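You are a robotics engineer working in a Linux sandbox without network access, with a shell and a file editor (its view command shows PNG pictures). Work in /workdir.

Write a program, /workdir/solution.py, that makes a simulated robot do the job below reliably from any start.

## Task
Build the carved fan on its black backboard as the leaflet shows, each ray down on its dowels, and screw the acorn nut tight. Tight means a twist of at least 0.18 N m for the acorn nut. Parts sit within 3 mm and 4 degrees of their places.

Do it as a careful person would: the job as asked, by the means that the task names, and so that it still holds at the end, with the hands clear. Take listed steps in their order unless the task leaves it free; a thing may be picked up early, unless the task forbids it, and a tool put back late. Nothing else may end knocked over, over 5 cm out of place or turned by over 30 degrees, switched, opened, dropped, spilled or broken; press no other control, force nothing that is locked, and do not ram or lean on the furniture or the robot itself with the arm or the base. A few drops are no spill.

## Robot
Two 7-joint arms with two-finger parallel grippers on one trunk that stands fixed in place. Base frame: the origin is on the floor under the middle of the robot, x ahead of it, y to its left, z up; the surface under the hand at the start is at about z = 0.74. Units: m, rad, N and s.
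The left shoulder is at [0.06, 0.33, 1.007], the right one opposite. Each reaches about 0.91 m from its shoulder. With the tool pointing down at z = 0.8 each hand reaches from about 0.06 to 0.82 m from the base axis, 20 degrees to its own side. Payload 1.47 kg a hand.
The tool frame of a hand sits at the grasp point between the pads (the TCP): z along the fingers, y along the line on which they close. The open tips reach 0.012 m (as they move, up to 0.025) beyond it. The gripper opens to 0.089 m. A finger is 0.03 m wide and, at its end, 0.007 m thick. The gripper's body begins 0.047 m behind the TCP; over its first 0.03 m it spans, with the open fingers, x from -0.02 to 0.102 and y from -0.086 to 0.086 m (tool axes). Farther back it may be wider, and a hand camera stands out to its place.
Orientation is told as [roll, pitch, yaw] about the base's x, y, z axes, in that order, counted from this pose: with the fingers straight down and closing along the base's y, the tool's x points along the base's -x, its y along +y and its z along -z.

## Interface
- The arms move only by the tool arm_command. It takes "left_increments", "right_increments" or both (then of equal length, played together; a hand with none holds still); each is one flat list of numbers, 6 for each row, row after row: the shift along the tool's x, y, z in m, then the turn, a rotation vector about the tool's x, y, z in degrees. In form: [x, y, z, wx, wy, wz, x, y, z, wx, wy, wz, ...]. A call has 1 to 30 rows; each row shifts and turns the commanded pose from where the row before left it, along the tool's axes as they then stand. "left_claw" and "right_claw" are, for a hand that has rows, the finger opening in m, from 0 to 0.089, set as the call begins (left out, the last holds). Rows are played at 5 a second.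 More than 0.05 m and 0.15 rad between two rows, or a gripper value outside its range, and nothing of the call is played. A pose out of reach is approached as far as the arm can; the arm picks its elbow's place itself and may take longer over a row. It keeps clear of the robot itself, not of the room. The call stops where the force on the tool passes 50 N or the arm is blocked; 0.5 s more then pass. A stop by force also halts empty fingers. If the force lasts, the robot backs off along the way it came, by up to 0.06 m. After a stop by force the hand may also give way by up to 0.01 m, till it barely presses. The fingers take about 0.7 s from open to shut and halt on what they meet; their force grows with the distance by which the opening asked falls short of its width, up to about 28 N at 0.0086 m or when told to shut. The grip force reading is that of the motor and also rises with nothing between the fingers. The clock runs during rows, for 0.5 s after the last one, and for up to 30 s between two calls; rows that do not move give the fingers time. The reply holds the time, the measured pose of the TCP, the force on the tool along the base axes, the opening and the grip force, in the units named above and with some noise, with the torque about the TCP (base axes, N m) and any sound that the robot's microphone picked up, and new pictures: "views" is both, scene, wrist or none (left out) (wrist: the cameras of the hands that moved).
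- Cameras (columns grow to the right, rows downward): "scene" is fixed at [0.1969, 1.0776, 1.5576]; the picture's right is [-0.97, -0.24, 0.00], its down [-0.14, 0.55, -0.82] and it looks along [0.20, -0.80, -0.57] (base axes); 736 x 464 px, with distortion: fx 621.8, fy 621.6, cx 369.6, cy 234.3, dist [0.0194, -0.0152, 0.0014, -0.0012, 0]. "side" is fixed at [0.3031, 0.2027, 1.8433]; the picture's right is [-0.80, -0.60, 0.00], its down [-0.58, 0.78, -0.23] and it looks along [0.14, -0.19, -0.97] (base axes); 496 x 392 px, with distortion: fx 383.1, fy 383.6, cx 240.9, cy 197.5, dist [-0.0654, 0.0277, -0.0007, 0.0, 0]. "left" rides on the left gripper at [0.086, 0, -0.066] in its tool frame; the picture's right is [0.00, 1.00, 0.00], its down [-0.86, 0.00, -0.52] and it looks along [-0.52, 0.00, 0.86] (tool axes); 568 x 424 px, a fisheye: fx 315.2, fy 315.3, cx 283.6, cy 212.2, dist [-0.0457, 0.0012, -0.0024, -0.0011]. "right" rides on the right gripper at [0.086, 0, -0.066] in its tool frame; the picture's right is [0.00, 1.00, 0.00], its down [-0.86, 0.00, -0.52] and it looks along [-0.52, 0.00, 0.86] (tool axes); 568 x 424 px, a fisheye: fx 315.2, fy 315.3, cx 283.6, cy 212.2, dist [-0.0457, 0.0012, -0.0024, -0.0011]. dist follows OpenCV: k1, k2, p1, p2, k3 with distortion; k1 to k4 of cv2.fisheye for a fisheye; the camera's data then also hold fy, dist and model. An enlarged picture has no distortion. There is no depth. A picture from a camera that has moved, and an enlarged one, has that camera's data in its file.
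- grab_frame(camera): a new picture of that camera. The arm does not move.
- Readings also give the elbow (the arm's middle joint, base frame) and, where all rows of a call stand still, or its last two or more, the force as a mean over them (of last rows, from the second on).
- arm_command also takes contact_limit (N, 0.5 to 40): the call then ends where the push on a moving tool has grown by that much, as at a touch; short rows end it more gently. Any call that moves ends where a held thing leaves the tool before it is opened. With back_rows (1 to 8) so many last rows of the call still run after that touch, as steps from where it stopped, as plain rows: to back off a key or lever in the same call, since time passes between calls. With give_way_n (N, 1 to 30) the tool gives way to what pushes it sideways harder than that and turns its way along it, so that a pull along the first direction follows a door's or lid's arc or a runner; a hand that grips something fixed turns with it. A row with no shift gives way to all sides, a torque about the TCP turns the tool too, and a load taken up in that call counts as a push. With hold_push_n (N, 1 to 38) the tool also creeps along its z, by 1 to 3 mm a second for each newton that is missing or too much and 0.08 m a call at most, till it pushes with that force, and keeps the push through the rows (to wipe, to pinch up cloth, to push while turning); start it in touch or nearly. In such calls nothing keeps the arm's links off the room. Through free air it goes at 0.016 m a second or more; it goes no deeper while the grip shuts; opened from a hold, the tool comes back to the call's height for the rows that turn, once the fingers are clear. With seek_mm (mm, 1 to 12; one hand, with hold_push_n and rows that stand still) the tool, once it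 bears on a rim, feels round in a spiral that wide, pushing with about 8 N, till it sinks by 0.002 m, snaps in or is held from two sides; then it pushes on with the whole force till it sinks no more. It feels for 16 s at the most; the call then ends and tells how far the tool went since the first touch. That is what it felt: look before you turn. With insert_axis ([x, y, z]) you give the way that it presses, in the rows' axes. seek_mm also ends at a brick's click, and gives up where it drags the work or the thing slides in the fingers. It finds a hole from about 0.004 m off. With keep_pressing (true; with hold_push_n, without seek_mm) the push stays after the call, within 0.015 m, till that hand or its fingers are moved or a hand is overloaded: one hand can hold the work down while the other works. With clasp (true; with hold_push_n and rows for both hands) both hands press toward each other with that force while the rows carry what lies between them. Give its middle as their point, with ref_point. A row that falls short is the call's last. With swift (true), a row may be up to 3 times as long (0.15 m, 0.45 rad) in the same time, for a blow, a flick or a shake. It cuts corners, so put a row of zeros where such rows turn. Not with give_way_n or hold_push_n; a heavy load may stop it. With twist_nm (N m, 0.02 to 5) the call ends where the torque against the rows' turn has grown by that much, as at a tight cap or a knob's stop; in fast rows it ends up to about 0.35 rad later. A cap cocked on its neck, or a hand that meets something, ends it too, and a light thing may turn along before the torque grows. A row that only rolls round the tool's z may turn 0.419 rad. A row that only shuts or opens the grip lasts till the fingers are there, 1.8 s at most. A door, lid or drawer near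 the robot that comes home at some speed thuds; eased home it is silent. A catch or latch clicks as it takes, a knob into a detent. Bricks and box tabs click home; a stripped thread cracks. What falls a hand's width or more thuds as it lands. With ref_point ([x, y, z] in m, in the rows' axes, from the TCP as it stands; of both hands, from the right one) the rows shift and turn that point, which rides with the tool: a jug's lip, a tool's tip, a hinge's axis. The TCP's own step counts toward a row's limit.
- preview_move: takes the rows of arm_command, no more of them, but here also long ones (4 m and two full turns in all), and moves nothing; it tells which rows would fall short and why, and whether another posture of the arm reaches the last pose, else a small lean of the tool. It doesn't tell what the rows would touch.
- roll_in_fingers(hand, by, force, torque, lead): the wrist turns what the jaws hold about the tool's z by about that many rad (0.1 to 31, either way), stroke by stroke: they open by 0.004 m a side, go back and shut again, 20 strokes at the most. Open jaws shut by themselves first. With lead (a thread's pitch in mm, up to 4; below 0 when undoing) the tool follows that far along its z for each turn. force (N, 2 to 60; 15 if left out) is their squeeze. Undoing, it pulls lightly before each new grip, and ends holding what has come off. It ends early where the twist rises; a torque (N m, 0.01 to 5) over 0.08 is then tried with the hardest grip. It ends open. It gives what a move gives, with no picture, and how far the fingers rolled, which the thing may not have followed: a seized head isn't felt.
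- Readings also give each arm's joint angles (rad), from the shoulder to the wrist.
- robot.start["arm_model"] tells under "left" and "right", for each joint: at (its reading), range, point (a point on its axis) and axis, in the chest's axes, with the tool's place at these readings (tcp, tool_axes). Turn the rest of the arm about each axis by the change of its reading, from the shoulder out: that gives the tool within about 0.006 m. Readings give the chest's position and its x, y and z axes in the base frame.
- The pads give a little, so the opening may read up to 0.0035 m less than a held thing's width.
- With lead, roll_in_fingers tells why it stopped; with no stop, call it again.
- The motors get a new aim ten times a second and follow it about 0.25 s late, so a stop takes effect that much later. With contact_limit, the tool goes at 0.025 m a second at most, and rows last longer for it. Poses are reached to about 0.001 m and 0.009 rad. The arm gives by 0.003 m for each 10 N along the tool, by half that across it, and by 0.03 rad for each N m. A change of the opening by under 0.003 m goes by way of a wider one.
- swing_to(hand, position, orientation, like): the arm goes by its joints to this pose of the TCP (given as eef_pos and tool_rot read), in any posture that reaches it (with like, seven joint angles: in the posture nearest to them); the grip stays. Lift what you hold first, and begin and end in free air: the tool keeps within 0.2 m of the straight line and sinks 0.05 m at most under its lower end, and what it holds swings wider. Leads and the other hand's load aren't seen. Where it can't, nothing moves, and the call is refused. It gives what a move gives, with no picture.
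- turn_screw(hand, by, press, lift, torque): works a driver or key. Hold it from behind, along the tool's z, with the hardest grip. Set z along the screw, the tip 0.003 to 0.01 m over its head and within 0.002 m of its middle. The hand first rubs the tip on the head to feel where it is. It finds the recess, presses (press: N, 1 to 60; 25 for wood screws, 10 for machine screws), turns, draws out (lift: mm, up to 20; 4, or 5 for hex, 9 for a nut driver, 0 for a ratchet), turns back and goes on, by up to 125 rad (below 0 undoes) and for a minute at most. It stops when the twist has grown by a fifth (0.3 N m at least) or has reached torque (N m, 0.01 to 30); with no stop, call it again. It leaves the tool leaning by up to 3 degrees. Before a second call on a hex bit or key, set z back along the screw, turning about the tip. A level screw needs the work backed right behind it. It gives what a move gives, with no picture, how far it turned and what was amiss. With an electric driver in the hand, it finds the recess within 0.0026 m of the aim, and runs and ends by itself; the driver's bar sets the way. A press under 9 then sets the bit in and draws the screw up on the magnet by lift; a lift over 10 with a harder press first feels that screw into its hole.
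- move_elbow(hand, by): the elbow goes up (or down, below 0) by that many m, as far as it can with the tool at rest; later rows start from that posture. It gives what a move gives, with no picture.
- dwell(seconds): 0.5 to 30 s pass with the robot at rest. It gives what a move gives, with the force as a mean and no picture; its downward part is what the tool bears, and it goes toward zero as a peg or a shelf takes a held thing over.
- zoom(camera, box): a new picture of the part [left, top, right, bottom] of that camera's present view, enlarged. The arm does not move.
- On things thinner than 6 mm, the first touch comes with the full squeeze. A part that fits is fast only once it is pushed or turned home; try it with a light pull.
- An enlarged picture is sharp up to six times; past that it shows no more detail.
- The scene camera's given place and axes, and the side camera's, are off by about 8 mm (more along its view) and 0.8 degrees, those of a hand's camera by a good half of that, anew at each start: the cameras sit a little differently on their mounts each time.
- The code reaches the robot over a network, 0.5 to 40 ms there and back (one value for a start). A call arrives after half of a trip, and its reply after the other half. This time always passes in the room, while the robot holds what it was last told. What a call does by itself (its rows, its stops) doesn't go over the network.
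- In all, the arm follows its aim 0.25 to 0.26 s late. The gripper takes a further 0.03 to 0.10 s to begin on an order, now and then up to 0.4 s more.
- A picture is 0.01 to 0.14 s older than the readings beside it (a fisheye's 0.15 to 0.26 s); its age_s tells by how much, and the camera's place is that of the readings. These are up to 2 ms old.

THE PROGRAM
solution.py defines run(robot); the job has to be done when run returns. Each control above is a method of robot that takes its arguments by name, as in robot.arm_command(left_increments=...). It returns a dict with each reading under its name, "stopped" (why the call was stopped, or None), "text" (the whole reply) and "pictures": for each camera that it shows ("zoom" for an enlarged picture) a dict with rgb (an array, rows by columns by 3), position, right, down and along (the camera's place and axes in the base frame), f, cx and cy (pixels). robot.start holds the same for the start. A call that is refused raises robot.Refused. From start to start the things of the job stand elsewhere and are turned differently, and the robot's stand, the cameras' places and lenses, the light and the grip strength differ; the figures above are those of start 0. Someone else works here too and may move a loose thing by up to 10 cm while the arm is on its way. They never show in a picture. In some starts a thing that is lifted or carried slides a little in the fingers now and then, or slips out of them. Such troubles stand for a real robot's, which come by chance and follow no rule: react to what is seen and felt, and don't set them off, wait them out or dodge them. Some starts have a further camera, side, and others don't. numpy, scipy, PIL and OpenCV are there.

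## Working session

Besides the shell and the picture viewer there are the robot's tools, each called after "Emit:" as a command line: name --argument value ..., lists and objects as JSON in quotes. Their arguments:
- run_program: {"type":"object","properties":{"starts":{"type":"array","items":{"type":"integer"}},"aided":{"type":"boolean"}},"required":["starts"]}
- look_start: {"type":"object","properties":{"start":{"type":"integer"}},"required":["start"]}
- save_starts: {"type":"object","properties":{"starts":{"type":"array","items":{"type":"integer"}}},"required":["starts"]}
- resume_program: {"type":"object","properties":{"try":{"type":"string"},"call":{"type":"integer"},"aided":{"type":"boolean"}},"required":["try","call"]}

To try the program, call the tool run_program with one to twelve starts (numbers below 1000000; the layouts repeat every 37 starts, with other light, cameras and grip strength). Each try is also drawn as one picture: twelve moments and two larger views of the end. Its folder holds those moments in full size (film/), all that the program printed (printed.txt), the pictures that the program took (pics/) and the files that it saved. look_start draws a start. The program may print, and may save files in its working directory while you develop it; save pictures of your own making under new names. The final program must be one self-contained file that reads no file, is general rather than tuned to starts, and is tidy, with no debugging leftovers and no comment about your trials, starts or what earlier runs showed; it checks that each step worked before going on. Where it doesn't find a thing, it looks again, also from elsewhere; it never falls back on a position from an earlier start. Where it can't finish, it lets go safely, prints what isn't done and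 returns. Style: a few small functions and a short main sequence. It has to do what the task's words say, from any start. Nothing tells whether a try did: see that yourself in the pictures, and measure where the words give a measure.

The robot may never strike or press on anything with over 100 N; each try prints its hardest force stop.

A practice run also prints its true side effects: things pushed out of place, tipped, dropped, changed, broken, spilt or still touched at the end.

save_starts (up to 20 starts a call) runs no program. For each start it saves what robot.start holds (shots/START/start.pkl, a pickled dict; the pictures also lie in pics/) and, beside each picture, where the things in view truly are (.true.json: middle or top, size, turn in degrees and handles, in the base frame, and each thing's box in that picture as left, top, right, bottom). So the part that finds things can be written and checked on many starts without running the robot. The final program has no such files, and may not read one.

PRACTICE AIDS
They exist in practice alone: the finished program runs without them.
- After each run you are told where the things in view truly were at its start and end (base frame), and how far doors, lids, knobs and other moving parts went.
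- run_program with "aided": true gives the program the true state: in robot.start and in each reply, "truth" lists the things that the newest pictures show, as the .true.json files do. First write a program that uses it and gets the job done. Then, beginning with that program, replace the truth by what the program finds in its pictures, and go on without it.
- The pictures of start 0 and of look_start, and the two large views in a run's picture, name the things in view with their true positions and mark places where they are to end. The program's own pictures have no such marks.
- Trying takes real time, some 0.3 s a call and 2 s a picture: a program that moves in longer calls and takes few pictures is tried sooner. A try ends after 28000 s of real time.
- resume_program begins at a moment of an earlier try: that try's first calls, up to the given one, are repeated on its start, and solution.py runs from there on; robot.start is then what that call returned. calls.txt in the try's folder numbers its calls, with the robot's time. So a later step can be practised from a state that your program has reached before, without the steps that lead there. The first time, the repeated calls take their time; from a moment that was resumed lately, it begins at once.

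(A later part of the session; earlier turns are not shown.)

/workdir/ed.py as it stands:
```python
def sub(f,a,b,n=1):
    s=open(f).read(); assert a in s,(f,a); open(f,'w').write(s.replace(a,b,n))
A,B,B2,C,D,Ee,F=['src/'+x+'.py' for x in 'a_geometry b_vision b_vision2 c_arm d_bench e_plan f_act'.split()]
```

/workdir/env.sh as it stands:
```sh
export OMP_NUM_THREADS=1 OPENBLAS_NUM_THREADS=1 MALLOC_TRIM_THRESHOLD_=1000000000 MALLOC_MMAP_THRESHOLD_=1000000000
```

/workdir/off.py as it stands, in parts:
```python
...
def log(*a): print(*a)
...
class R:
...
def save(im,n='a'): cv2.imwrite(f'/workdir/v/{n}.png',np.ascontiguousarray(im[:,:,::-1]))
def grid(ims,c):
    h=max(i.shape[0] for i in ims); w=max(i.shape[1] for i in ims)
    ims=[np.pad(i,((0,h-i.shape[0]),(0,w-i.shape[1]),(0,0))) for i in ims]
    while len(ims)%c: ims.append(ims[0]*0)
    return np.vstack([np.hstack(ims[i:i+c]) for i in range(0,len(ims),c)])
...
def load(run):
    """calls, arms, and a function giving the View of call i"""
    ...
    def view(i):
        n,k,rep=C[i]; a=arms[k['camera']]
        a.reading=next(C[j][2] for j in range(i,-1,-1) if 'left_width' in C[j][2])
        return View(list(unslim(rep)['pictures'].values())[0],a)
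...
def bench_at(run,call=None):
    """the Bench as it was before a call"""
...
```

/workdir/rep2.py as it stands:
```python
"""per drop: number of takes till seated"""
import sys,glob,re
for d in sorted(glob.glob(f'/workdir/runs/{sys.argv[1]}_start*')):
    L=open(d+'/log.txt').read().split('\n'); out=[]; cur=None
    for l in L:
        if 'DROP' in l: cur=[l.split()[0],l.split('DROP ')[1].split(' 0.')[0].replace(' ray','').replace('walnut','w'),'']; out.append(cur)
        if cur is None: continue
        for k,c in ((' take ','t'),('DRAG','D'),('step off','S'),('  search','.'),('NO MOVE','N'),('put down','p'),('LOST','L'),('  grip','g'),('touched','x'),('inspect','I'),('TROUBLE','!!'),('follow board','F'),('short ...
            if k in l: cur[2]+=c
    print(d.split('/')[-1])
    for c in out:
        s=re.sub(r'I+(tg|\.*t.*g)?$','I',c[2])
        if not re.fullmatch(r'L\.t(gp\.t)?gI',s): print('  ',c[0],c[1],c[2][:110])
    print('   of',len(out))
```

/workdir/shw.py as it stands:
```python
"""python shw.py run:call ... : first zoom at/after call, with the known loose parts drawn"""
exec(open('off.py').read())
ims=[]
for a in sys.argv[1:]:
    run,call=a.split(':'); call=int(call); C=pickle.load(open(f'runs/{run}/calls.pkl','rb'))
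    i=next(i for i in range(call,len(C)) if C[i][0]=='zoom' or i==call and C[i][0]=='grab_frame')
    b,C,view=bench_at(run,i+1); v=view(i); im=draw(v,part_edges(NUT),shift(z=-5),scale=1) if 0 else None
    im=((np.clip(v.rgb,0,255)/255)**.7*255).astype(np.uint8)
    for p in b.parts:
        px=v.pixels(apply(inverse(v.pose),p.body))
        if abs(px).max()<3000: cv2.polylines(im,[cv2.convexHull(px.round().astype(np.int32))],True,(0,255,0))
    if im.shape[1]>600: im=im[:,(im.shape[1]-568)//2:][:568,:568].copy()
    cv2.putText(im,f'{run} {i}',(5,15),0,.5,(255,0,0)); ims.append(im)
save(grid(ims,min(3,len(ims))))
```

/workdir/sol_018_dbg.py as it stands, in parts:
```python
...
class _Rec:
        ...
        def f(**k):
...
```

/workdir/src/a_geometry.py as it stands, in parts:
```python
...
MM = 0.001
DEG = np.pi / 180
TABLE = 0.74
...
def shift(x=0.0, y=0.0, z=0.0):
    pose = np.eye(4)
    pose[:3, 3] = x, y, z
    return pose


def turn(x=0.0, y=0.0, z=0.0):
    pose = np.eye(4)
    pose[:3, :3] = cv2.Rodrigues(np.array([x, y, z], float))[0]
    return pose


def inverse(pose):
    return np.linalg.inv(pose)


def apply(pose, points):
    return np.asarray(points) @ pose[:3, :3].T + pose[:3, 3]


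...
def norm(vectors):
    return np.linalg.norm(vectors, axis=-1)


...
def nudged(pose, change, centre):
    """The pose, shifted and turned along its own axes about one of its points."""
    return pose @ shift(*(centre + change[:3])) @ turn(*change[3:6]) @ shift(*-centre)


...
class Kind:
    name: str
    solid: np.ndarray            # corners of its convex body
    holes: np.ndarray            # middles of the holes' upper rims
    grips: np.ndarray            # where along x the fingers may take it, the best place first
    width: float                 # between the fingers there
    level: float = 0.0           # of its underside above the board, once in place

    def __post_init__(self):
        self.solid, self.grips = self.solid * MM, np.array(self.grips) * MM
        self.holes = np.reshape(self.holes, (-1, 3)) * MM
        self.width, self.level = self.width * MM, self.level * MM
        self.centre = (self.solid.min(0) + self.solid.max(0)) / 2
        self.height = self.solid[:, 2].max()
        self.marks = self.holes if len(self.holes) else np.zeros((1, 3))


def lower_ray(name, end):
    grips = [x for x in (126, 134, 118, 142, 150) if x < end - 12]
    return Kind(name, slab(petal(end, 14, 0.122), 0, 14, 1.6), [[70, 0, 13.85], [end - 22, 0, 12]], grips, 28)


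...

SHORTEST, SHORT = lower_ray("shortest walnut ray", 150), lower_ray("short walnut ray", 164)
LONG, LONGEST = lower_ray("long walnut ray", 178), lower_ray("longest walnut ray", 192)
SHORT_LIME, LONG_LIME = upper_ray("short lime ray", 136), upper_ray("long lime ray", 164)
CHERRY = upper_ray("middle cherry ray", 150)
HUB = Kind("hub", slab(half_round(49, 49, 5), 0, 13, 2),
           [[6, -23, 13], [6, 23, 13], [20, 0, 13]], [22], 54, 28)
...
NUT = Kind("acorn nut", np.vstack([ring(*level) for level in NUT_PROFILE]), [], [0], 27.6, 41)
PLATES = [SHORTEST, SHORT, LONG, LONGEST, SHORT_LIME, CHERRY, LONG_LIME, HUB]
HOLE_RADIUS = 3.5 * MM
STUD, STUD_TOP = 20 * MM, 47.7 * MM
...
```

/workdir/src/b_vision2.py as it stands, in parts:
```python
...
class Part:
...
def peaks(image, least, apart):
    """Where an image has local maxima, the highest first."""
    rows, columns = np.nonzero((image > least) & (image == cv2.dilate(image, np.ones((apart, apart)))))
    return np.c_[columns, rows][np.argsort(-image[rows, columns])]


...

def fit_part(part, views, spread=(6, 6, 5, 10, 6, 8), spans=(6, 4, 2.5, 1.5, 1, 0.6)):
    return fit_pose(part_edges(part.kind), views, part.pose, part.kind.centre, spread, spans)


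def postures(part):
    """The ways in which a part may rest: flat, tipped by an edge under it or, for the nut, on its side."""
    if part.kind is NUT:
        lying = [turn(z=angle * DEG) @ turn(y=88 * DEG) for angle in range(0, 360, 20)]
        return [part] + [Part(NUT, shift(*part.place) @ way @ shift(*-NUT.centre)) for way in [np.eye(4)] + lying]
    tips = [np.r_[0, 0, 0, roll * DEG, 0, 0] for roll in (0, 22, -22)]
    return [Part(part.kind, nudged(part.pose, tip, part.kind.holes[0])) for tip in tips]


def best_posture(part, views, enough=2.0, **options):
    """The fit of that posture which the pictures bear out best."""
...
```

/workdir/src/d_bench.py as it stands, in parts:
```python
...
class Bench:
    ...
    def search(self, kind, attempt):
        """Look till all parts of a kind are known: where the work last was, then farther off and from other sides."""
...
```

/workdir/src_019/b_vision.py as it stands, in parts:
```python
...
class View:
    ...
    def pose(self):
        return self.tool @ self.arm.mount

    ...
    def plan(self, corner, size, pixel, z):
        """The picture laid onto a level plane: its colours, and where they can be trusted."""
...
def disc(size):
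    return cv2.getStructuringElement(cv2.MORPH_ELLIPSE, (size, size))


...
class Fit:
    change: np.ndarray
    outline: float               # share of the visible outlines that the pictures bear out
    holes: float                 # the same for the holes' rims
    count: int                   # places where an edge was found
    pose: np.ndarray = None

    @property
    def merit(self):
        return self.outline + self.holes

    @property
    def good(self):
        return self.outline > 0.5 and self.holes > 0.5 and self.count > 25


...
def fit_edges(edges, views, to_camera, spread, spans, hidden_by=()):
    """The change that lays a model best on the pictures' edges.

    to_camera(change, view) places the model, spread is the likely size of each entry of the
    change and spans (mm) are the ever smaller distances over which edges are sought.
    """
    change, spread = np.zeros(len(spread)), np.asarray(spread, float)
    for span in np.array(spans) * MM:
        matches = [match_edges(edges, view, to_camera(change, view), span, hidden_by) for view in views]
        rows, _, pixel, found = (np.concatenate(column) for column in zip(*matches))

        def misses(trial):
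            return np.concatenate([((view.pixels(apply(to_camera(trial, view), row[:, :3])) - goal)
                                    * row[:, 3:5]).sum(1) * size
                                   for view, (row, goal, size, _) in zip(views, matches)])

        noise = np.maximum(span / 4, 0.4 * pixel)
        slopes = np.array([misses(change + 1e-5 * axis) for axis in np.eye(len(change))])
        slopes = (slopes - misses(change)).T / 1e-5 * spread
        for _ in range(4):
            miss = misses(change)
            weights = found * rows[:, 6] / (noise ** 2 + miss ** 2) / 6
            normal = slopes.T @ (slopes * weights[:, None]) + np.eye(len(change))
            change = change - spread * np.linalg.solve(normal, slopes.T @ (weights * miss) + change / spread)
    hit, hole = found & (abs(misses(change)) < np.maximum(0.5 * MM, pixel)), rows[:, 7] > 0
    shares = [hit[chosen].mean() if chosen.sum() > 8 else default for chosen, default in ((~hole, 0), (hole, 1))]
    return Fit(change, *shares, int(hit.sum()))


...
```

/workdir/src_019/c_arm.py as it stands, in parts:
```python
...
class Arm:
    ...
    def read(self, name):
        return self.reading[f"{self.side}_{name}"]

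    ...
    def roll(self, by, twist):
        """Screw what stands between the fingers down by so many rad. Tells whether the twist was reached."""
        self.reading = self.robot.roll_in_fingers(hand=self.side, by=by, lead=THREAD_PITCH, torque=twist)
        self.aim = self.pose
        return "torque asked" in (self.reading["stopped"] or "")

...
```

View /workdir/v/a.png

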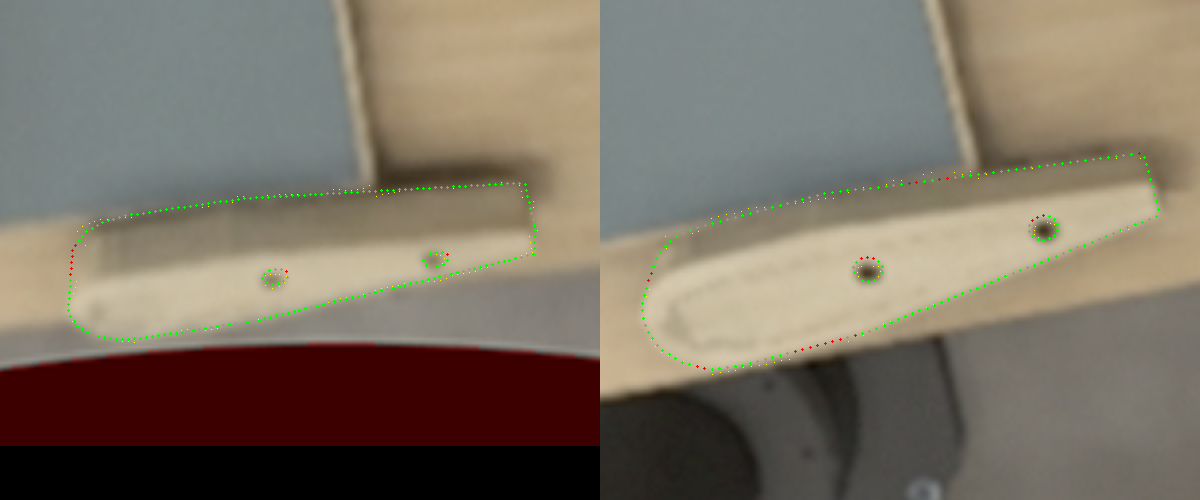

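```bash
cd /workdir; . env.sh; cp -r src src_020
python - <<'E'
exec(open('ed.py').read())
sub(A,'''    level: float = 0.0           # of its underside above the board, once in place

    def __post_init__(self):
''','''    level: float = 0.0           # of its underside above the board, once in place

    def __post_init__(self):
        self.upright = self      # the kind that it is when it lies the right way up
        self.rest = np.eye(4)    # the pose in which it is set down to lie that way
''')
sub(A,'''SHORTEST, SHORT = lower_ray(''','''def upset(ray, roll, holes, width, tipping):
    """A ray that has rolled over. Let go with the given tipping, it falls onto another face."""
    def grounded(pose):
        body = apply(pose, ray.solid)
        return shift(0, -body[:, 1].mean(), -body[:, 2].min()) @ pose
    rolled = grounded(turn(x=roll * DEG))
    kind = Kind(ray.name, apply(rolled, ray.solid) / MM, holes, ray.grips / MM, width)
    kind.upright, kind.rest = ray, grounded(tipping) @ inverse(rolled)
    return kind


SHORTEST, SHORT = lower_ray(''')
sub(A,'''PLATES = [SHORTEST, SHORT, LONG, LONGEST, SHORT_LIME, CHERRY, LONG_LIME, HUB]
''','''RAYS = [SHORTEST, SHORT, LONG, LONGEST, SHORT_LIME, CHERRY, LONG_LIME]
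PLATES = RAYS + [HUB]
ON_EDGE = {ray: upset(ray, 90, [], 14, turn(x=50 * DEG)) for ray in RAYS}
FACE_DOWN = {ray: upset(ray, 180, [[x, 0, 14] for x in ray.holes[:, 0] / MM], ray.width / MM,
                        shift(36 * MM) @ turn(y=-77 * DEG) @ shift(-36 * MM)) for ray in RAYS}
''')
E
cat > t_flip.py <<'E'
exec(open('off.py').read())
import re
K={k.name:k for k in RAYS}
for run in sys.argv[1:]:
    L=open(f'runs/{run}/log.txt').read().split('\n'); C,arms,view,_=load(run); S=pickle.load(open(f'runs/{run}/states.pkl','rb')); out=[]
    for l in L:
        if ' take ' in l: name=re.search(r'take (.*?) -?\d',l).group(1)
        if '  fit ' in l and name in K:
            i=int(l.split()[0][1:]); j=max(k for k in range(i) if C[k][0]=='zoom'); at=np.array([float(x) for x in re.findall(r'-?\d+\.?\d*',l.split('[')[1].split(']')[0])])/1000
            kind=K[name]; pose=min((p for n,p,m in S[i]['parts'] if n==name),key=lambda p:norm(apply(p,kind.centre)-at))
            V=[view(j),view(i)]; a=best_posture(Part(kind,pose),V,1.9); a2=fit_part(Part(kind,a.pose),V,spans=(2.5,1.5,1,.6)); b=fit_part(Part(FACE_DOWN[kind],a.pose),V,spans=(2.5,1.5,1,.6))
            out.append('%d:%.2f/%.2f%s'%(i,a2.merit,b.merit,'*' if b.merit>a2.merit else ''))
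    d=[float(o.split(':')[1][:4])-float(o.split('/')[1][:4]) for o in out]
    print(run,len(out),'median lead %.2f'%np.median(d),' '.join(o for o,x in zip(out,d) if x<.08))
E
python t_flip.py 020_start3 020_start6 020_start11 & python t_flip.py 020_start12 020_start14 019_start7 019_start5 018_start30 018_start2; wait
```

```text
020_start3 58 median lead 0.02 62:1.86/1.98* 92:1.88/1.88 107:1.97/1.94 122:1.96/1.96 137:1.94/1.91 150:1.98/1.98 167:1.99/1.97 180:1.99/1.98 192:1.91/1.94* 240:1.96/1.93 258:1.98/1.92 271:2.00/1.99 286:1.97/1.93 303:1.73/1.92* 338:1.03/1.03 363:1.99/1.92 377:1.80/1.99* 392:1.99/1.97 408:1.74/1.95* 438:1.84/1.99* 449:1.71/1.99* 462:1.71/1.98* 483:1.71/1.99* 494:1.73/2.00* 505:1.65/1.98* 518:1.72/1.99* 531:1.93/1.97* 542:1.68/2.00* 555:1.74/1.98* 568:1.93/1.99* 579:1.72/2.00* 601:2.00/1.98 663:1.99/1.98 704:1.99/2.00* 724:1.97/1.94 745:1.92/1.87 792:1.92/1.92* 1008:2.00/1.93 1167:1.85/1.89*
020_start6 27 median lead 0.02 62:1.97/1.98* 106:1.97/1.91 119:1.98/1.99* 134:1.82/2.00* 150:1.97/1.99* 163:1.98/1.95 182:1.97/1.97 204:1.99/1.99* 219:1.92/1.98* 232:1.90/1.88 248:1.88/1.85 261:1.99/1.99 277:2.00/2.00* 290:1.97/1.97* 307:1.99/1.96 537:1.99/1.98 567:1.31/1.53* 581:2.00/1.99 646:2.00/1.97
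020_start11 26 median lead 0.05 46:2.00/1.93 75:1.99/1.97 88:1.96/1.92 105:1.90/1.85 118:1.97/1.92 165:1.98/1.93 178:1.97/1.97* 194:1.96/1.95 209:1.92/1.87 225:1.99/1.95 238:2.00/1.99 269:1.82/1.98* 299:1.74/1.97* 315:1.08/1.07 322:1.98/1.96 335:1.99/1.92
020_start12 29 median lead 0.08 50:1.93/1.86 63:1.91/1.92* 190:1.96/1.91 205:1.98/1.92 259:1.96/1.97* 270:1.89/1.91* 300:1.81/1.74 316:1.90/1.85 334:1.99/1.99* 347:1.85/1.87* 405:1.96/1.94 433:1.74/1.88* 445:1.54/1.82* 571:1.99/1.98
020_start14 29 median lead 0.14 59:1.86/1.87* 308:1.83/1.83 365:1.85/1.81 496:1.96/1.90 624:1.85/1.79 757:1.90/1.88 802:1.80/1.79
019_start7 33 median lead 0.07 70:1.99/1.94 101:1.96/1.93 140:1.91/1.92* 158:1.97/1.93 176:1.96/1.93 226:1.99/1.96 237:1.97/1.96 273:1.97/1.99* 285:1.75/1.75 350:2.00/1.93 382:1.97/1.97 510:1.95/1.88 550:1.91/1.84 608:2.00/1.95 619:1.99/1.95 672:1.99/1.93 691:2.00/1.95 755:2.00/1.99
019_start5 22 median lead 0.08 89:1.95/1.92 120:1.95/1.87 134:1.93/1.85 151:1.97/1.90 167:1.97/1.94 222:1.97/1.95 238:2.00/1.95 249:2.00/1.99 749:2.00/1.99 796:1.99/1.98 862:1.87/1.81
018_start30 13 median lead 0.04 46:1.99/1.95 62:1.98/1.94 78:1.98/1.98* 133:1.97/1.91 148:1.93/1.89 164:1.96/1.96* 215:1.99/1.95 232:1.99/1.99
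018_start2 14 median lead 0.07 46:1.97/1.95 120:2.00/1.93 135:1.90/1.86 150:1.96/1.90 166:1.98/1.98 197:2.00/1.96 212:1.94/1.87 228:1.98/1.98*
```

```bash
cd /workdir; . env.sh; cat > t_x.py <<'E'
exec(open('off.py').read())
ims=[]
for run,ii in (('020_start3',(62,303,377,408)),('020_start6',(134,219,567)),('020_start11',(269,299)),('020_start12',(433,445,270))):
    C,arms,view,_=load(run)
    for i in ii:
        im=((np.clip(view(i).rgb,0,255)/255)**.8*255).astype(np.uint8); im=cv2.resize(im,(440,440),interpolation=cv2.INTER_AREA); cv2.putText(im,f'{run[9:]} {i}',(5,15),0,.5,(255,0,0)); ims.append(im)
save(grid(ims,4))
E
python t_x.py
```

```text
(no output)
```

View /workdir/v/a.png

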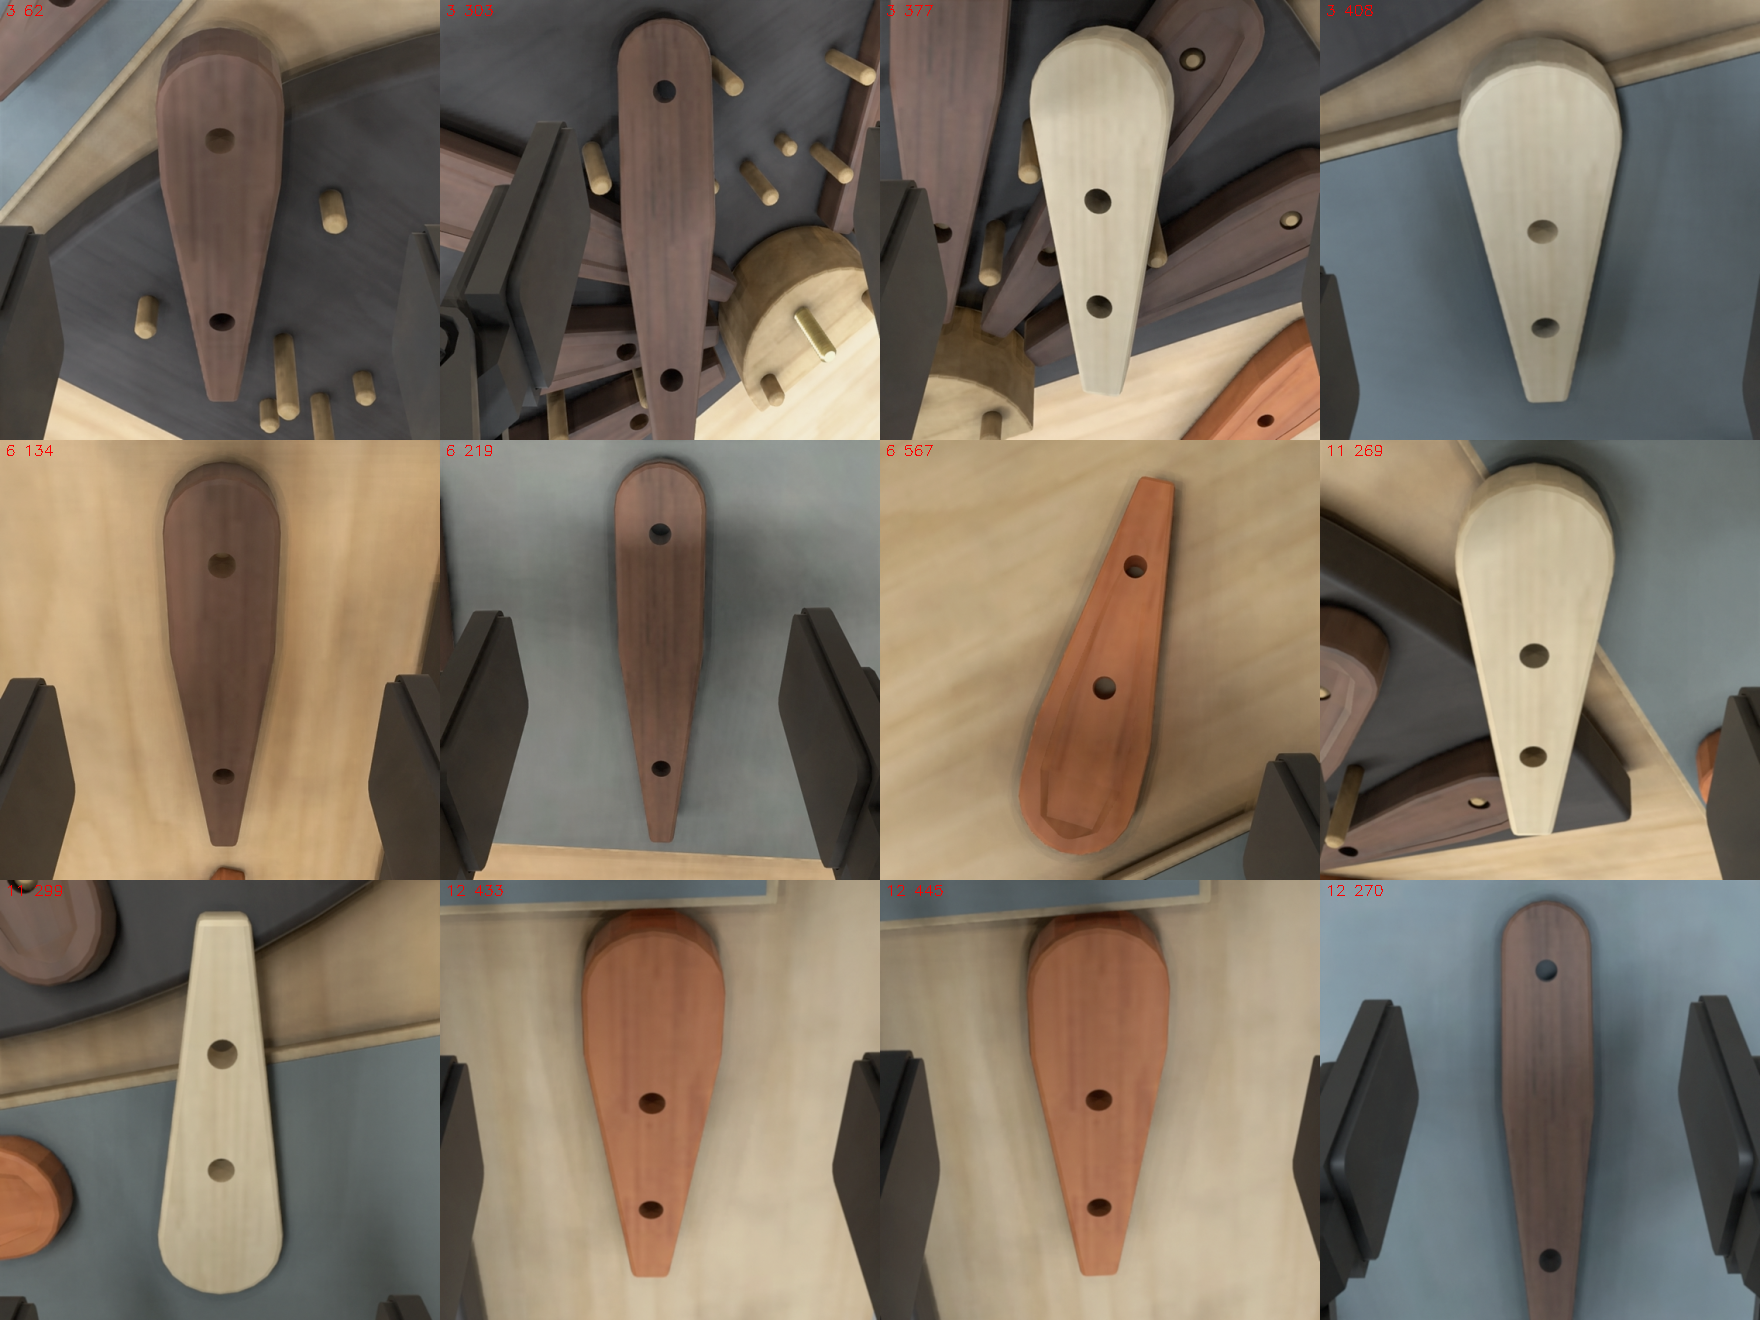

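```bash
cd /workdir; . env.sh; python - <<'E'
exec(open('ed.py').read())
sub(B,'''    count: int                   # places where an edge was found
''','''    count: int                   # places where an edge was found
    misfit: float                # a score for how far the holes' rims lie beside those in the pictures
''')
sub(B,'''    hit, hole = found & (abs(misses(change)) < np.maximum(0.5 * MM, pixel)), rows[:, 7] > 0
''','''    miss, hole = abs(misses(change)) + ~found, rows[:, 7] > 0
    hit, misfit = miss < np.maximum(0.5 * MM, pixel), np.minimum(miss[hole] / MM, 0.8).sum() / max(hole.sum(), 1)
''')
sub(B,'return Fit(change, *shares, int(hit.sum()))','return Fit(change, *shares, int(hit.sum()), misfit)')
E
cat > t_flip.py <<'E'
exec(open('off.py').read())
import re
K={k.name:k for k in RAYS}
for run in sys.argv[1:]:
    L=open(f'runs/{run}/log.txt').read().split('\n'); C,arms,view,_=load(run); S=pickle.load(open(f'runs/{run}/states.pkl','rb')); out=[]
    for l in L:
        if ' take ' in l: name=re.search(r'take (.*?) -?\d',l).group(1)
        if '  fit ' in l and name in K:
            i=int(l.split()[0][1:]); j=max(k for k in range(i) if C[k][0]=='zoom'); at=np.array([float(x) for x in re.findall(r'-?\d+\.?\d*',l.split('[')[1].split(']')[0])])/1000
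            kind=K[name]; pose=min((p for n,p,m in S[i]['parts'] if n==name),key=lambda p:norm(apply(p,kind.centre)-at))
            V=[view(j),view(i)]; a=best_posture(Part(kind,pose),V,1.9)
            if a.merit<1.5: continue
            a2,b=[fit_part(Part(k,a.pose),V,spans=(2.5,1.5,1,.6)) for k in (kind,FACE_DOWN[kind])]
            sl=[np.arccos(abs(((apply(a.pose,kind.holes[1])-v.pose[:3,3])/norm(apply(a.pose,kind.holes[1])-v.pose[:3,3]))@a.pose[:3,2]))/DEG for v in V]
            out.append((run,i,a2.misfit,b.misfit,a2.merit,b.merit,*sl,name))
    pickle.dump(out,open(f'/tmp/flip_{run}.pkl','wb'))
E
python t_flip.py 020_start3 020_start6 020_start11 018_start10 018_start35 018_start7 & python t_flip.py 020_start12 020_start14 019_start7 019_start5 018_start30 018_start2; wait
cat > t_x.py <<'E'
exec(open('off.py').read())
O=sum((pickle.load(open(f,'rb')) for f in glob.glob('/tmp/flip_*.pkl')),[]); O.sort(key=lambda o:o[3]/o[2])
print(len(O),np.round([o[3]/o[2] for o in O],2)[:110])
ims=[]; V={}
for o in O[14:62]:
    if o[0] not in V: V[o[0]]=load(o[0])[2]
    im=((np.clip(V[o[0]](o[1]).rgb,0,255)/255)**.8*255).astype(np.uint8)[:,134:434]; im=cv2.resize(im,(166,315),interpolation=cv2.INTER_AREA); cv2.putText(im,f'{o[0][1:3]}_{o[0][9:]} {o[1]}',(2,12),0,.45,(255,0,0)); cv2.putText(im,'%.2f  %d %d'%(o[3]/o[2],o[6],o[7]),(2,308),0,.45,(255,0,0)); ims.append(im)
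save(grid(ims,12))
E
python t_x.py
```

```text
293 [0.23 0.27 0.28 0.28 0.29 0.32 0.35 0.35 0.41 0.42 0.43 0.43 0.46 0.49 0.53 0.53 0.57 0.62 0.63 0.66 0.69 0.74 0.84 0.92 0.92 0.96 0.98 0.99 1.   1.   1.02 1.04 1.04 1.05 1.06 1.07 1.08 1.08 1.1
 1.1  1.11 1.12 1.12 1.13 1.14 1.14 1.14 1.14 1.15 1.16 1.16 1.16 1.17 1.18 1.21 1.21 1.21 1.21 1.22 1.23 1.24 1.24 1.24 1.25 1.25 1.25 1.25 1.25 1.26 1.28 1.28 1.28 1.29 1.29 1.3  1.3  1.3  1.31
 1.32 1.32 1.32 1.32 1.33 1.33 1.34 1.34 1.34 1.34 1.34 1.35 1.35 1.35 1.36 1.36 1.36 1.37 1.37 1.37 1.38 1.39 1.39 1.39 1.39 1.4  1.4  1.41 1.41 1.42 1.42 1.43]
```

View /workdir/v/a.png

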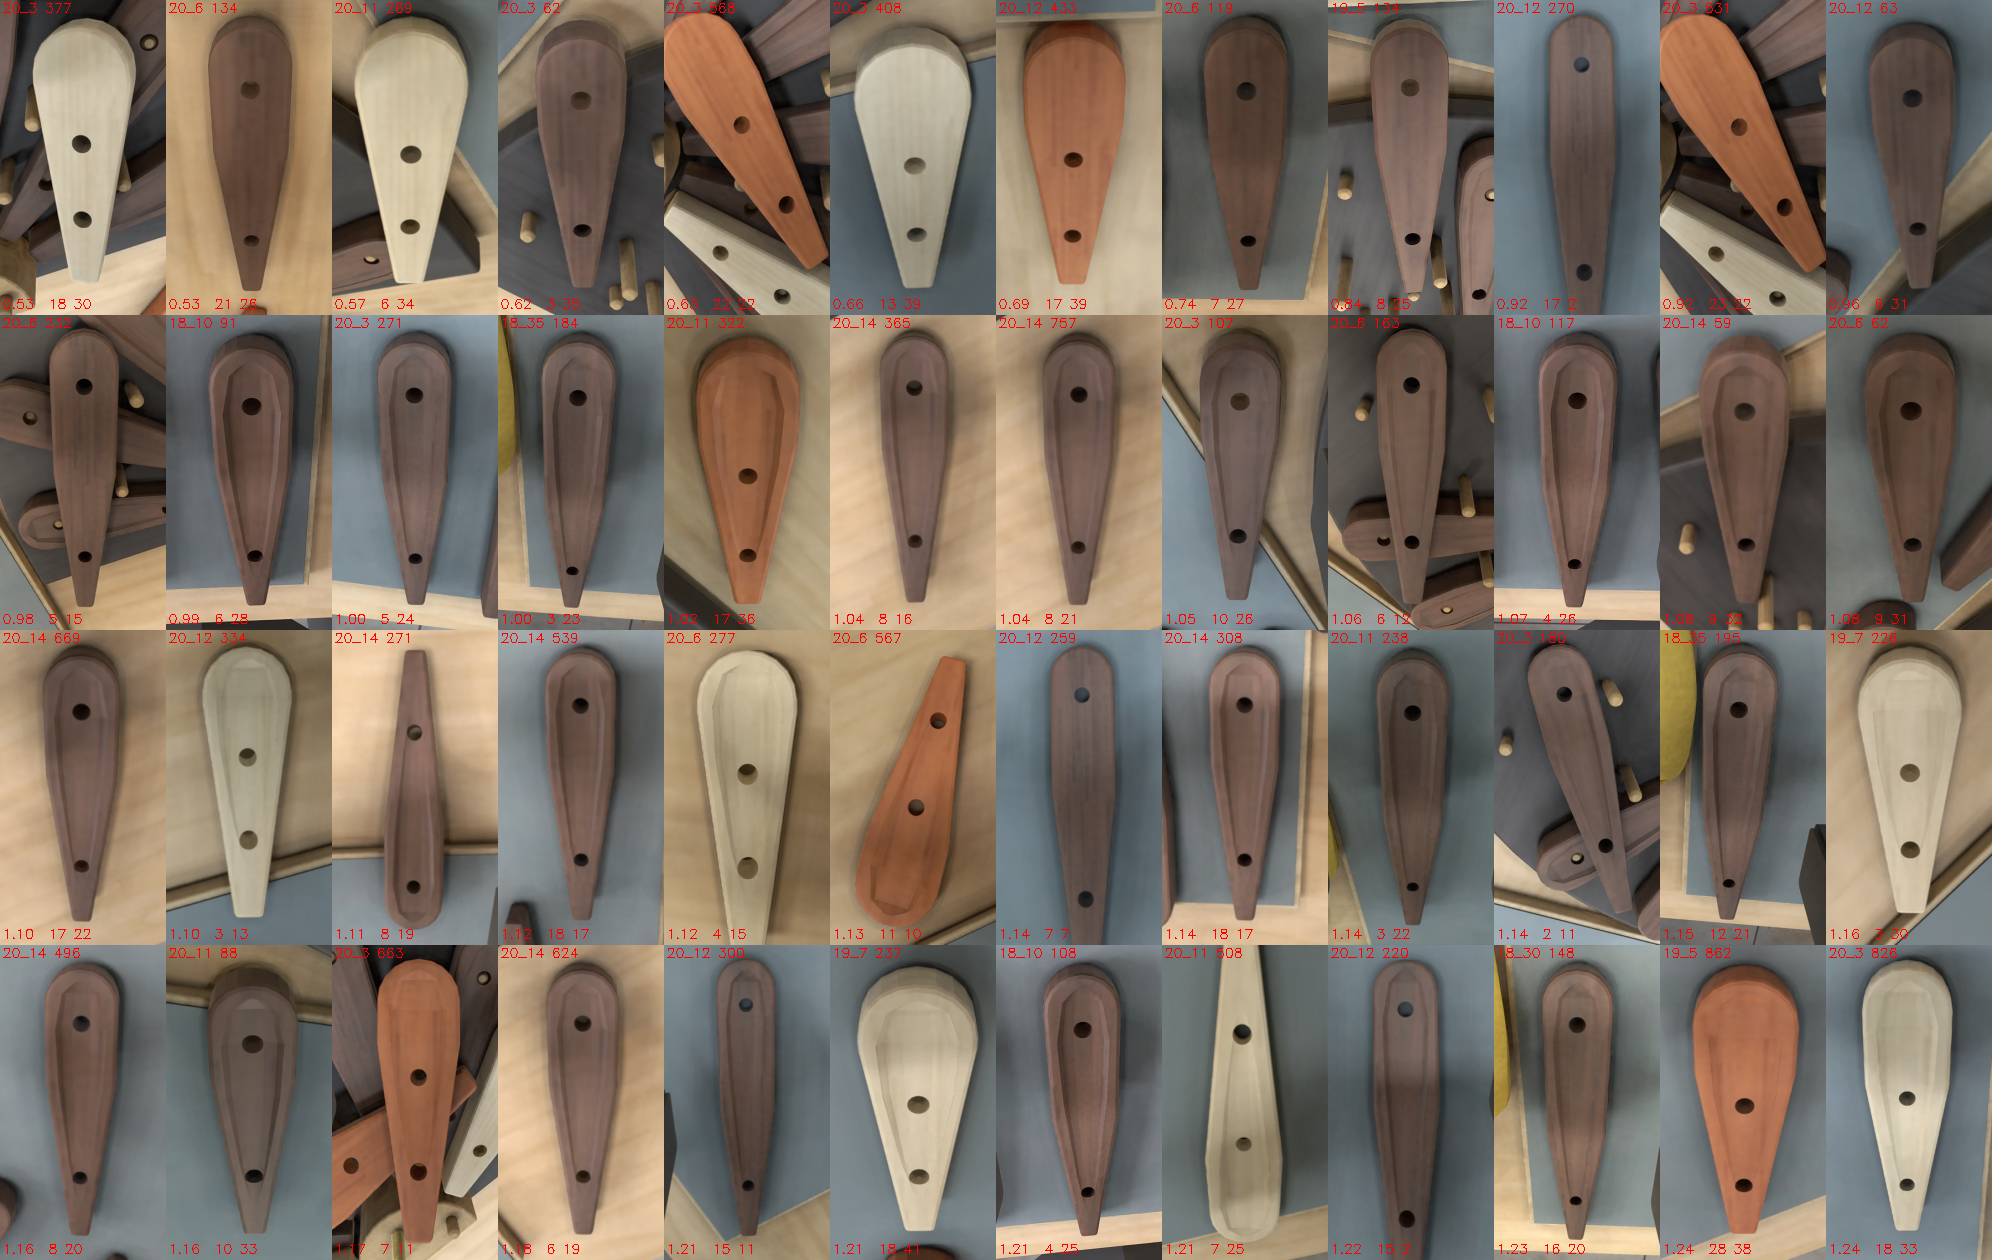

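```bash
cd /workdir; . env.sh; python - <<'E'
exec(open('ed.py').read())
# ---- vision
sub(B2,'''def fit_part(part,''','''def edge_guesses(rgb, seen, kind):
    """Rays on edge that narrow rectangles suggest in such a plan."""
    colours = cv2.GaussianBlur(np.log(cv2.resize(rgb, None, None, 0.5, 0.5, cv2.INTER_AREA) + 20), None, 0.7)
    lines = ((cv2.Sobel(colours, -1, 1, 0) + 1j * cv2.Sobel(colours, -1, 0, 1)) ** 2).sum(2)
    lines *= cv2.erode(np.uint8(seen), disc(9))[::2, ::2] / (abs(lines) + 0.15)
    half, angles, scores = np.ptp(kind.solid, axis=0) / 2, np.arange(0, 180, 3) * DEG, []
    for angle in angles:
        corners = apply(turn(z=angle), half * [[1, 1, 0], [1, -1, 0], [-1, -1, 0], [-1, 1, 0]])[:, :2] / (2 * MM) + 45
        sides = np.int32(np.stack([corners, np.roll(corners, -1, 0)], 1).round())
        pattern = cv2.polylines(np.zeros((91, 91), np.float32), sides[::2], False, 1.5, 2)
        pattern = cv2.polylines(pattern, sides[1::2], False, -1)
        scores.append(cv2.filter2D(np.float32((lines * np.exp(-2j * angle)).real), -1, pattern / abs(pattern).sum()))
    return [Part(kind, shift(2 * x * MM, 2 * y * MM, -0.007) @ turn(z=angles[np.argmax(scores, 0)[y, x]] + flip)
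                 @ shift(*-kind.centre[:2]), np.max(scores, 0)[y, x])
            for x, y in peaks(np.max(scores, 0), 0.3, 7)[:8] for flip in (0, np.pi)]


def fit_part(part,''')
sub(B2,'''    tips = [np.r_[0, 0, 0, roll * DEG, 0, 0] for roll in (0, 22, -22)]
    return [Part(part.kind, nudged(part.pose, tip, part.kind.holes[0])) for tip in tips]
''','''    tips = [np.r_[0, 0, 0, roll * DEG, 0, 0] for roll in (0, 22, -22, 44, -44)]
    top = part.kind.centre + [0, 0, part.kind.height / 2]
    return [Part(part.kind, nudged(part.pose, tip, top)) for tip in tips]
''')
E
cat > t_edge.py <<'E'
exec(open('off.py').read())
cases=[('020_start12',LONG_LIME,473,640,[(.544,-.06),(.666,-.231)]),('020_start6',SHORT_LIME,312,420,[(.673,-.081)]),('019_start16',SHORTEST,72,140,[]),('019_start19',SHORT,142,200,[])]
ims=[]
for run,kind,a,z,T in cases[int(sys.argv[1])::2]:
    b,C,view=bench_at(run,a); n=0
    for i in range(a,z):
        if C[i][0]!='grab_frame': continue
        n+=1
        if n>9: break
        v=view(i); d=v.pose[:3,:3]@[0,-np.sin(12*DEG),np.cos(12*DEG)]; mid=v.pose[:3,3]+d*(TABLE-v.pose[2,3])/d[2]; corner=mid[:2]-.25; t=time.time(); R=[]
        for h in (.006,.028):
            rgb,seen=v.plan(corner,(500,500),MM,TABLE+h+.014)
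            for g in edge_guesses(rgb,seen,ON_EDGE[kind]):
                g.pose=shift(*corner,TABLE+h)@g.pose; f=best_posture(g,[v],1.95,spans=(6,4,2.5,1.5,1))
                if f.good: R.append((f.merit,g.merit,apply(f.pose,g.kind.centre),f))
        R.sort(key=lambda r:-r[0]); K=[]
        for r in R:
            if all(norm(r[2][:2]-k[2][:2])>.025 for k in K): K.append(r)
        print(run[2:],i,'%.1fs'%(time.time()-t),' | '.join('%.2f %.2f %s%s'%(r[0],r[1],(r[2]*1000).round().astype(int),'T' if any(norm(r[2][:2]-t)<.015 for t in T) else '') for r in K[:4]))
E
python t_edge.py 0 > /tmp/e0 & python t_edge.py 1 > /tmp/e1; wait; cat /tmp/e0 /tmp/e1; grep -h 'at the end' runs/019_start1[69]/*.txt | head -0
```

```text
0_start12 475 6.9s 1.82 0.61 [ 665 -226  766]T | 1.68 0.62 [741 -79 790] | 1.61 0.55 [ 590 -412  755] | 1.59 0.51 [ 591 -173  758]
0_start12 479 5.4s 1.91 0.61 [ 666 -228  762]T | 1.65 0.46 [ 591 -179  761] | 1.64 0.44 [ 641 -157  754] | 1.64 0.48 [ 583 -409  779]
0_start12 481 5.4s 1.97 0.76 [ 666 -235  756]T | 1.71 0.54 [ 595 -154  775] | 1.63 0.67 [680   4 777] | 1.63 0.53 [ 691 -135  757]
0_start12 485 5.6s 1.95 0.72 [ 666 -230  759]T | 1.74 0.60 [693  -8 778] | 1.73 0.56 [ 613 -163  762] | 1.64 0.58 [706 -30 777]
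0_start12 491 5.4s 1.69 0.61 [ 693 -133  774] | 1.67 0.59 [ 668 -237  754]T | 1.66 0.57 [681   2 777] | 1.66 0.55 [ 598 -144  774]
0_start12 496 5.8s 1.95 0.74 [ 665 -228  760]T | 1.68 0.54 [ 618 -165  782] | 1.66 0.58 [741 -74 781] | 1.61 0.67 [ 680 -142  783]
0_start12 498 7.2s 1.77 0.74 [ 668 -225  773]T | 1.68 0.56 [ 594 -153  777] | 1.65 0.57 [662  23 761] | 1.64 0.58 [705 -31 780]
0_start12 502 5.3s 1.93 0.74 [ 666 -230  759]T | 1.75 0.59 [ 619 -166  781] | 1.71 0.57 [688   0 757] | 1.66 0.61 [732 -16 759]
0_start12 507 5.4s 1.72 0.60 [ 693 -133  774] | 1.70 0.62 [ 667 -237  754]T | 1.69 0.56 [ 592 -162  756] | 1.64 0.55 [661  16 780]
0_start6 317 6.3s 1.97 0.78 [671 -80 759]T | 1.83 0.52 [657 -30 753] | 1.80 0.56 [545  69 782] | 1.68 0.53 [696 176 754]
0_start6 319 5.5s 2.00 0.80 [670 -79 758]T | 1.81 0.63 [657 -30 754] | 1.76 0.57 [ 729 -223  754] | 1.70 0.53 [668  32 759]
0_start6 322 5.4s 2.00 0.74 [671 -81 758]T | 1.72 0.56 [635 218 755] | 1.69 0.54 [541  84 778] | 1.68 0.57 [637  50 755]
0_start6 325 5.9s 1.69 0.53 [524  63 777] | 1.68 0.44 [ 561 -137  784] | 1.66 0.44 [580   1 778] | 1.65 0.74 [ 727 -221  757]
0_start6 327 5.5s 1.94 0.71 [667 -79 755]T | 1.89 0.64 [902 -43 783] | 1.80 0.67 [761 137 762] | 1.78 0.67 [931 -34 755]
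0_start6 329 5.8s 1.97 0.77 [670 -80 758]T | 1.79 0.51 [653 -29 776] | 1.73 0.56 [771 129 759] | 1.69 0.51 [ 724 -204  774]
0_start6 331 5.3s 2.00 0.81 [670 -79 759]T | 1.86 0.55 [656 -35 754] | 1.80 0.56 [ 728 -223  754] | 1.67 0.59 [941 -33 755]
0_start6 334 5.4s 1.75 0.53 [542  84 779] | 1.71 0.54 [685 184 756] | 1.69 0.58 [656 208 780] | 1.69 0.56 [637  49 755]
0_start6 337 5.0s 1.99 0.63 [675 -76 752]T | 1.77 0.53 [642 -38 782] | 1.76 0.45 [ 565 -243  775] | 1.74 0.76 [ 726 -222  758]Traceback (most recent call last):
  File "/workdir/t_edge.py", line 5, in <module>
    b,C,view=bench_at(run,a); n=0
             ~~~~~~~~^^^^^^^
  File "<string>", line 54, in bench_at
  File "<string>", line 43, in load
TypeError: 'list' object is not callable
Traceback (most recent call last):
  File "/workdir/t_edge.py", line 5, in <module>
    b,C,view=bench_at(run,a); n=0
             ~~~~~~~~^^^^^^^
  File "<string>", line 54, in bench_at
  File "<string>", line 43, in load
TypeError: 'list' object is not callable
```

```bash
cd /workdir; . env.sh; sed -i 's/\bR=\[\]/Q=[]/; s/R\.append/Q.append/; s/R\.sort/Q.sort/; s/for r in R:/for r in Q:/; s/LONG_LIME,473,640/LONG_LIME,578,660/; s/SHORT_LIME,312,420/SHORT_LIME,312,313/; s/K\[:4\]/K[:3]/; s/n>9/n>7/' t_edge.py; sed -i 's/peaks(np.max(scores, 0), 0.3, 7)\[:8\]/peaks(np.max(scores, 0), 0.45, 7)[:6]/' src/b_vision2.py; python t_edge.py 0 > /tmp/e0 & python t_edge.py 1 > /tmp/e1; wait; cat /tmp/e0 /tmp/e1
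```

```text
0_start12 580 5.2s 2.00 0.66 [ 667 -236  754]T | 1.97 0.62 [543 -58 752]T | 1.74 0.57 [708 -28 779]
0_start12 584 4.8s 1.99 0.65 [545 -59 754]T | 1.93 0.73 [ 664 -231  756]T | 1.74 0.59 [693  -8 778]
0_start12 589 4.5s 1.96 0.58 [542 -59 749]T | 1.63 0.55 [ 679 -149  761] | 1.62 0.59 [681   9 779]
0_start12 593 4.4s 1.97 0.75 [ 665 -228  760]T | 1.92 0.69 [544 -58 754]T | 1.66 0.56 [749 -71 755]
0_start12 595 4.6s 1.95 0.56 [544 -60 758]T | 1.83 0.77 [ 666 -232  756]T | 1.65 0.66 [680   4 777]
0_start12 599 4.3s 1.99 0.66 [545 -59 754]T | 1.94 0.74 [ 666 -230  760]T | 1.72 0.60 [693  -8 778]
0_start12 609 4.3s 1.95 0.58 [542 -59 750]T | 1.67 0.58 [ 693 -131  778] | 1.58 0.58 [639  21 763]
9_start16 76 5.1s 2.00 0.71 [ 639 -117  757] | 1.81 0.55 [ 547 -173  776] | 1.81 0.63 [ 487 -125  774]
9_start16 80 4.5s 1.96 0.69 [ 644 -121  751] | 1.81 0.53 [ 544 -159  776] | 1.81 0.64 [ 483 -119  774]
9_start16 82 4.3s 1.93 0.54 [ 627 -118  755] | 1.72 0.48 [ 525 -245  753] | 1.69 0.46 [ 898 -206  775]
9_start16 84 3.7s 1.96 0.67 [ 643 -111  753] | 1.82 0.59 [ 524 -252  753] | 1.80 0.54 [ 481 -144  778]
9_start16 86 4.1s 1.76 0.57 [ 604 -238  753] | 1.67 0.48 [ 849 -291  782] | 1.63 0.54 [ 878 -301  754]
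9_start16 88 4.6s 1.79 0.51 [ 638 -120  772] | 1.74 0.58 [ 466 -117  777] | 1.71 0.65 [ 519 -248  752]
9_start16 91 5.0s 1.77 0.54 [535 244 773] | 1.73 0.57 [587  22 774] | 1.69 0.49 [558  95 758]
9_start19 143 5.1s 1.97 0.76 [597 108 778] | 1.76 0.58 [577 157 777] | 1.75 0.71 [498 321 781]
9_start19 147 4.3s 1.93 0.70 [600 108 777] | 1.76 0.57 [494  -1 772] | 1.71 0.52 [492 177 754]
9_start19 149 4.2s 1.97 0.74 [598 111 773] | 1.69 0.58 [579 155 775] | 1.67 0.57 [496  -8 776]
9_start19 151 5.0s 1.95 0.66 [598 108 780] | 1.76 0.54 [505  45 754] | 1.71 0.63 [489 386 779]
9_start19 153 4.4s 1.86 0.57 [598 109 774] | 1.70 0.50 [476 154 778] | 1.67 0.57 [543 181 754]
9_start19 155 4.0s 2.00 0.56 [575 111 756] | 1.79 0.56 [524 170 775] | 1.72 0.54 [602 110 779]
9_start19 157 4.5s 1.83 0.50 [477 389 772] | 1.78 0.49 [478 464 759] | 1.74 0.47 [477 333 772]
```

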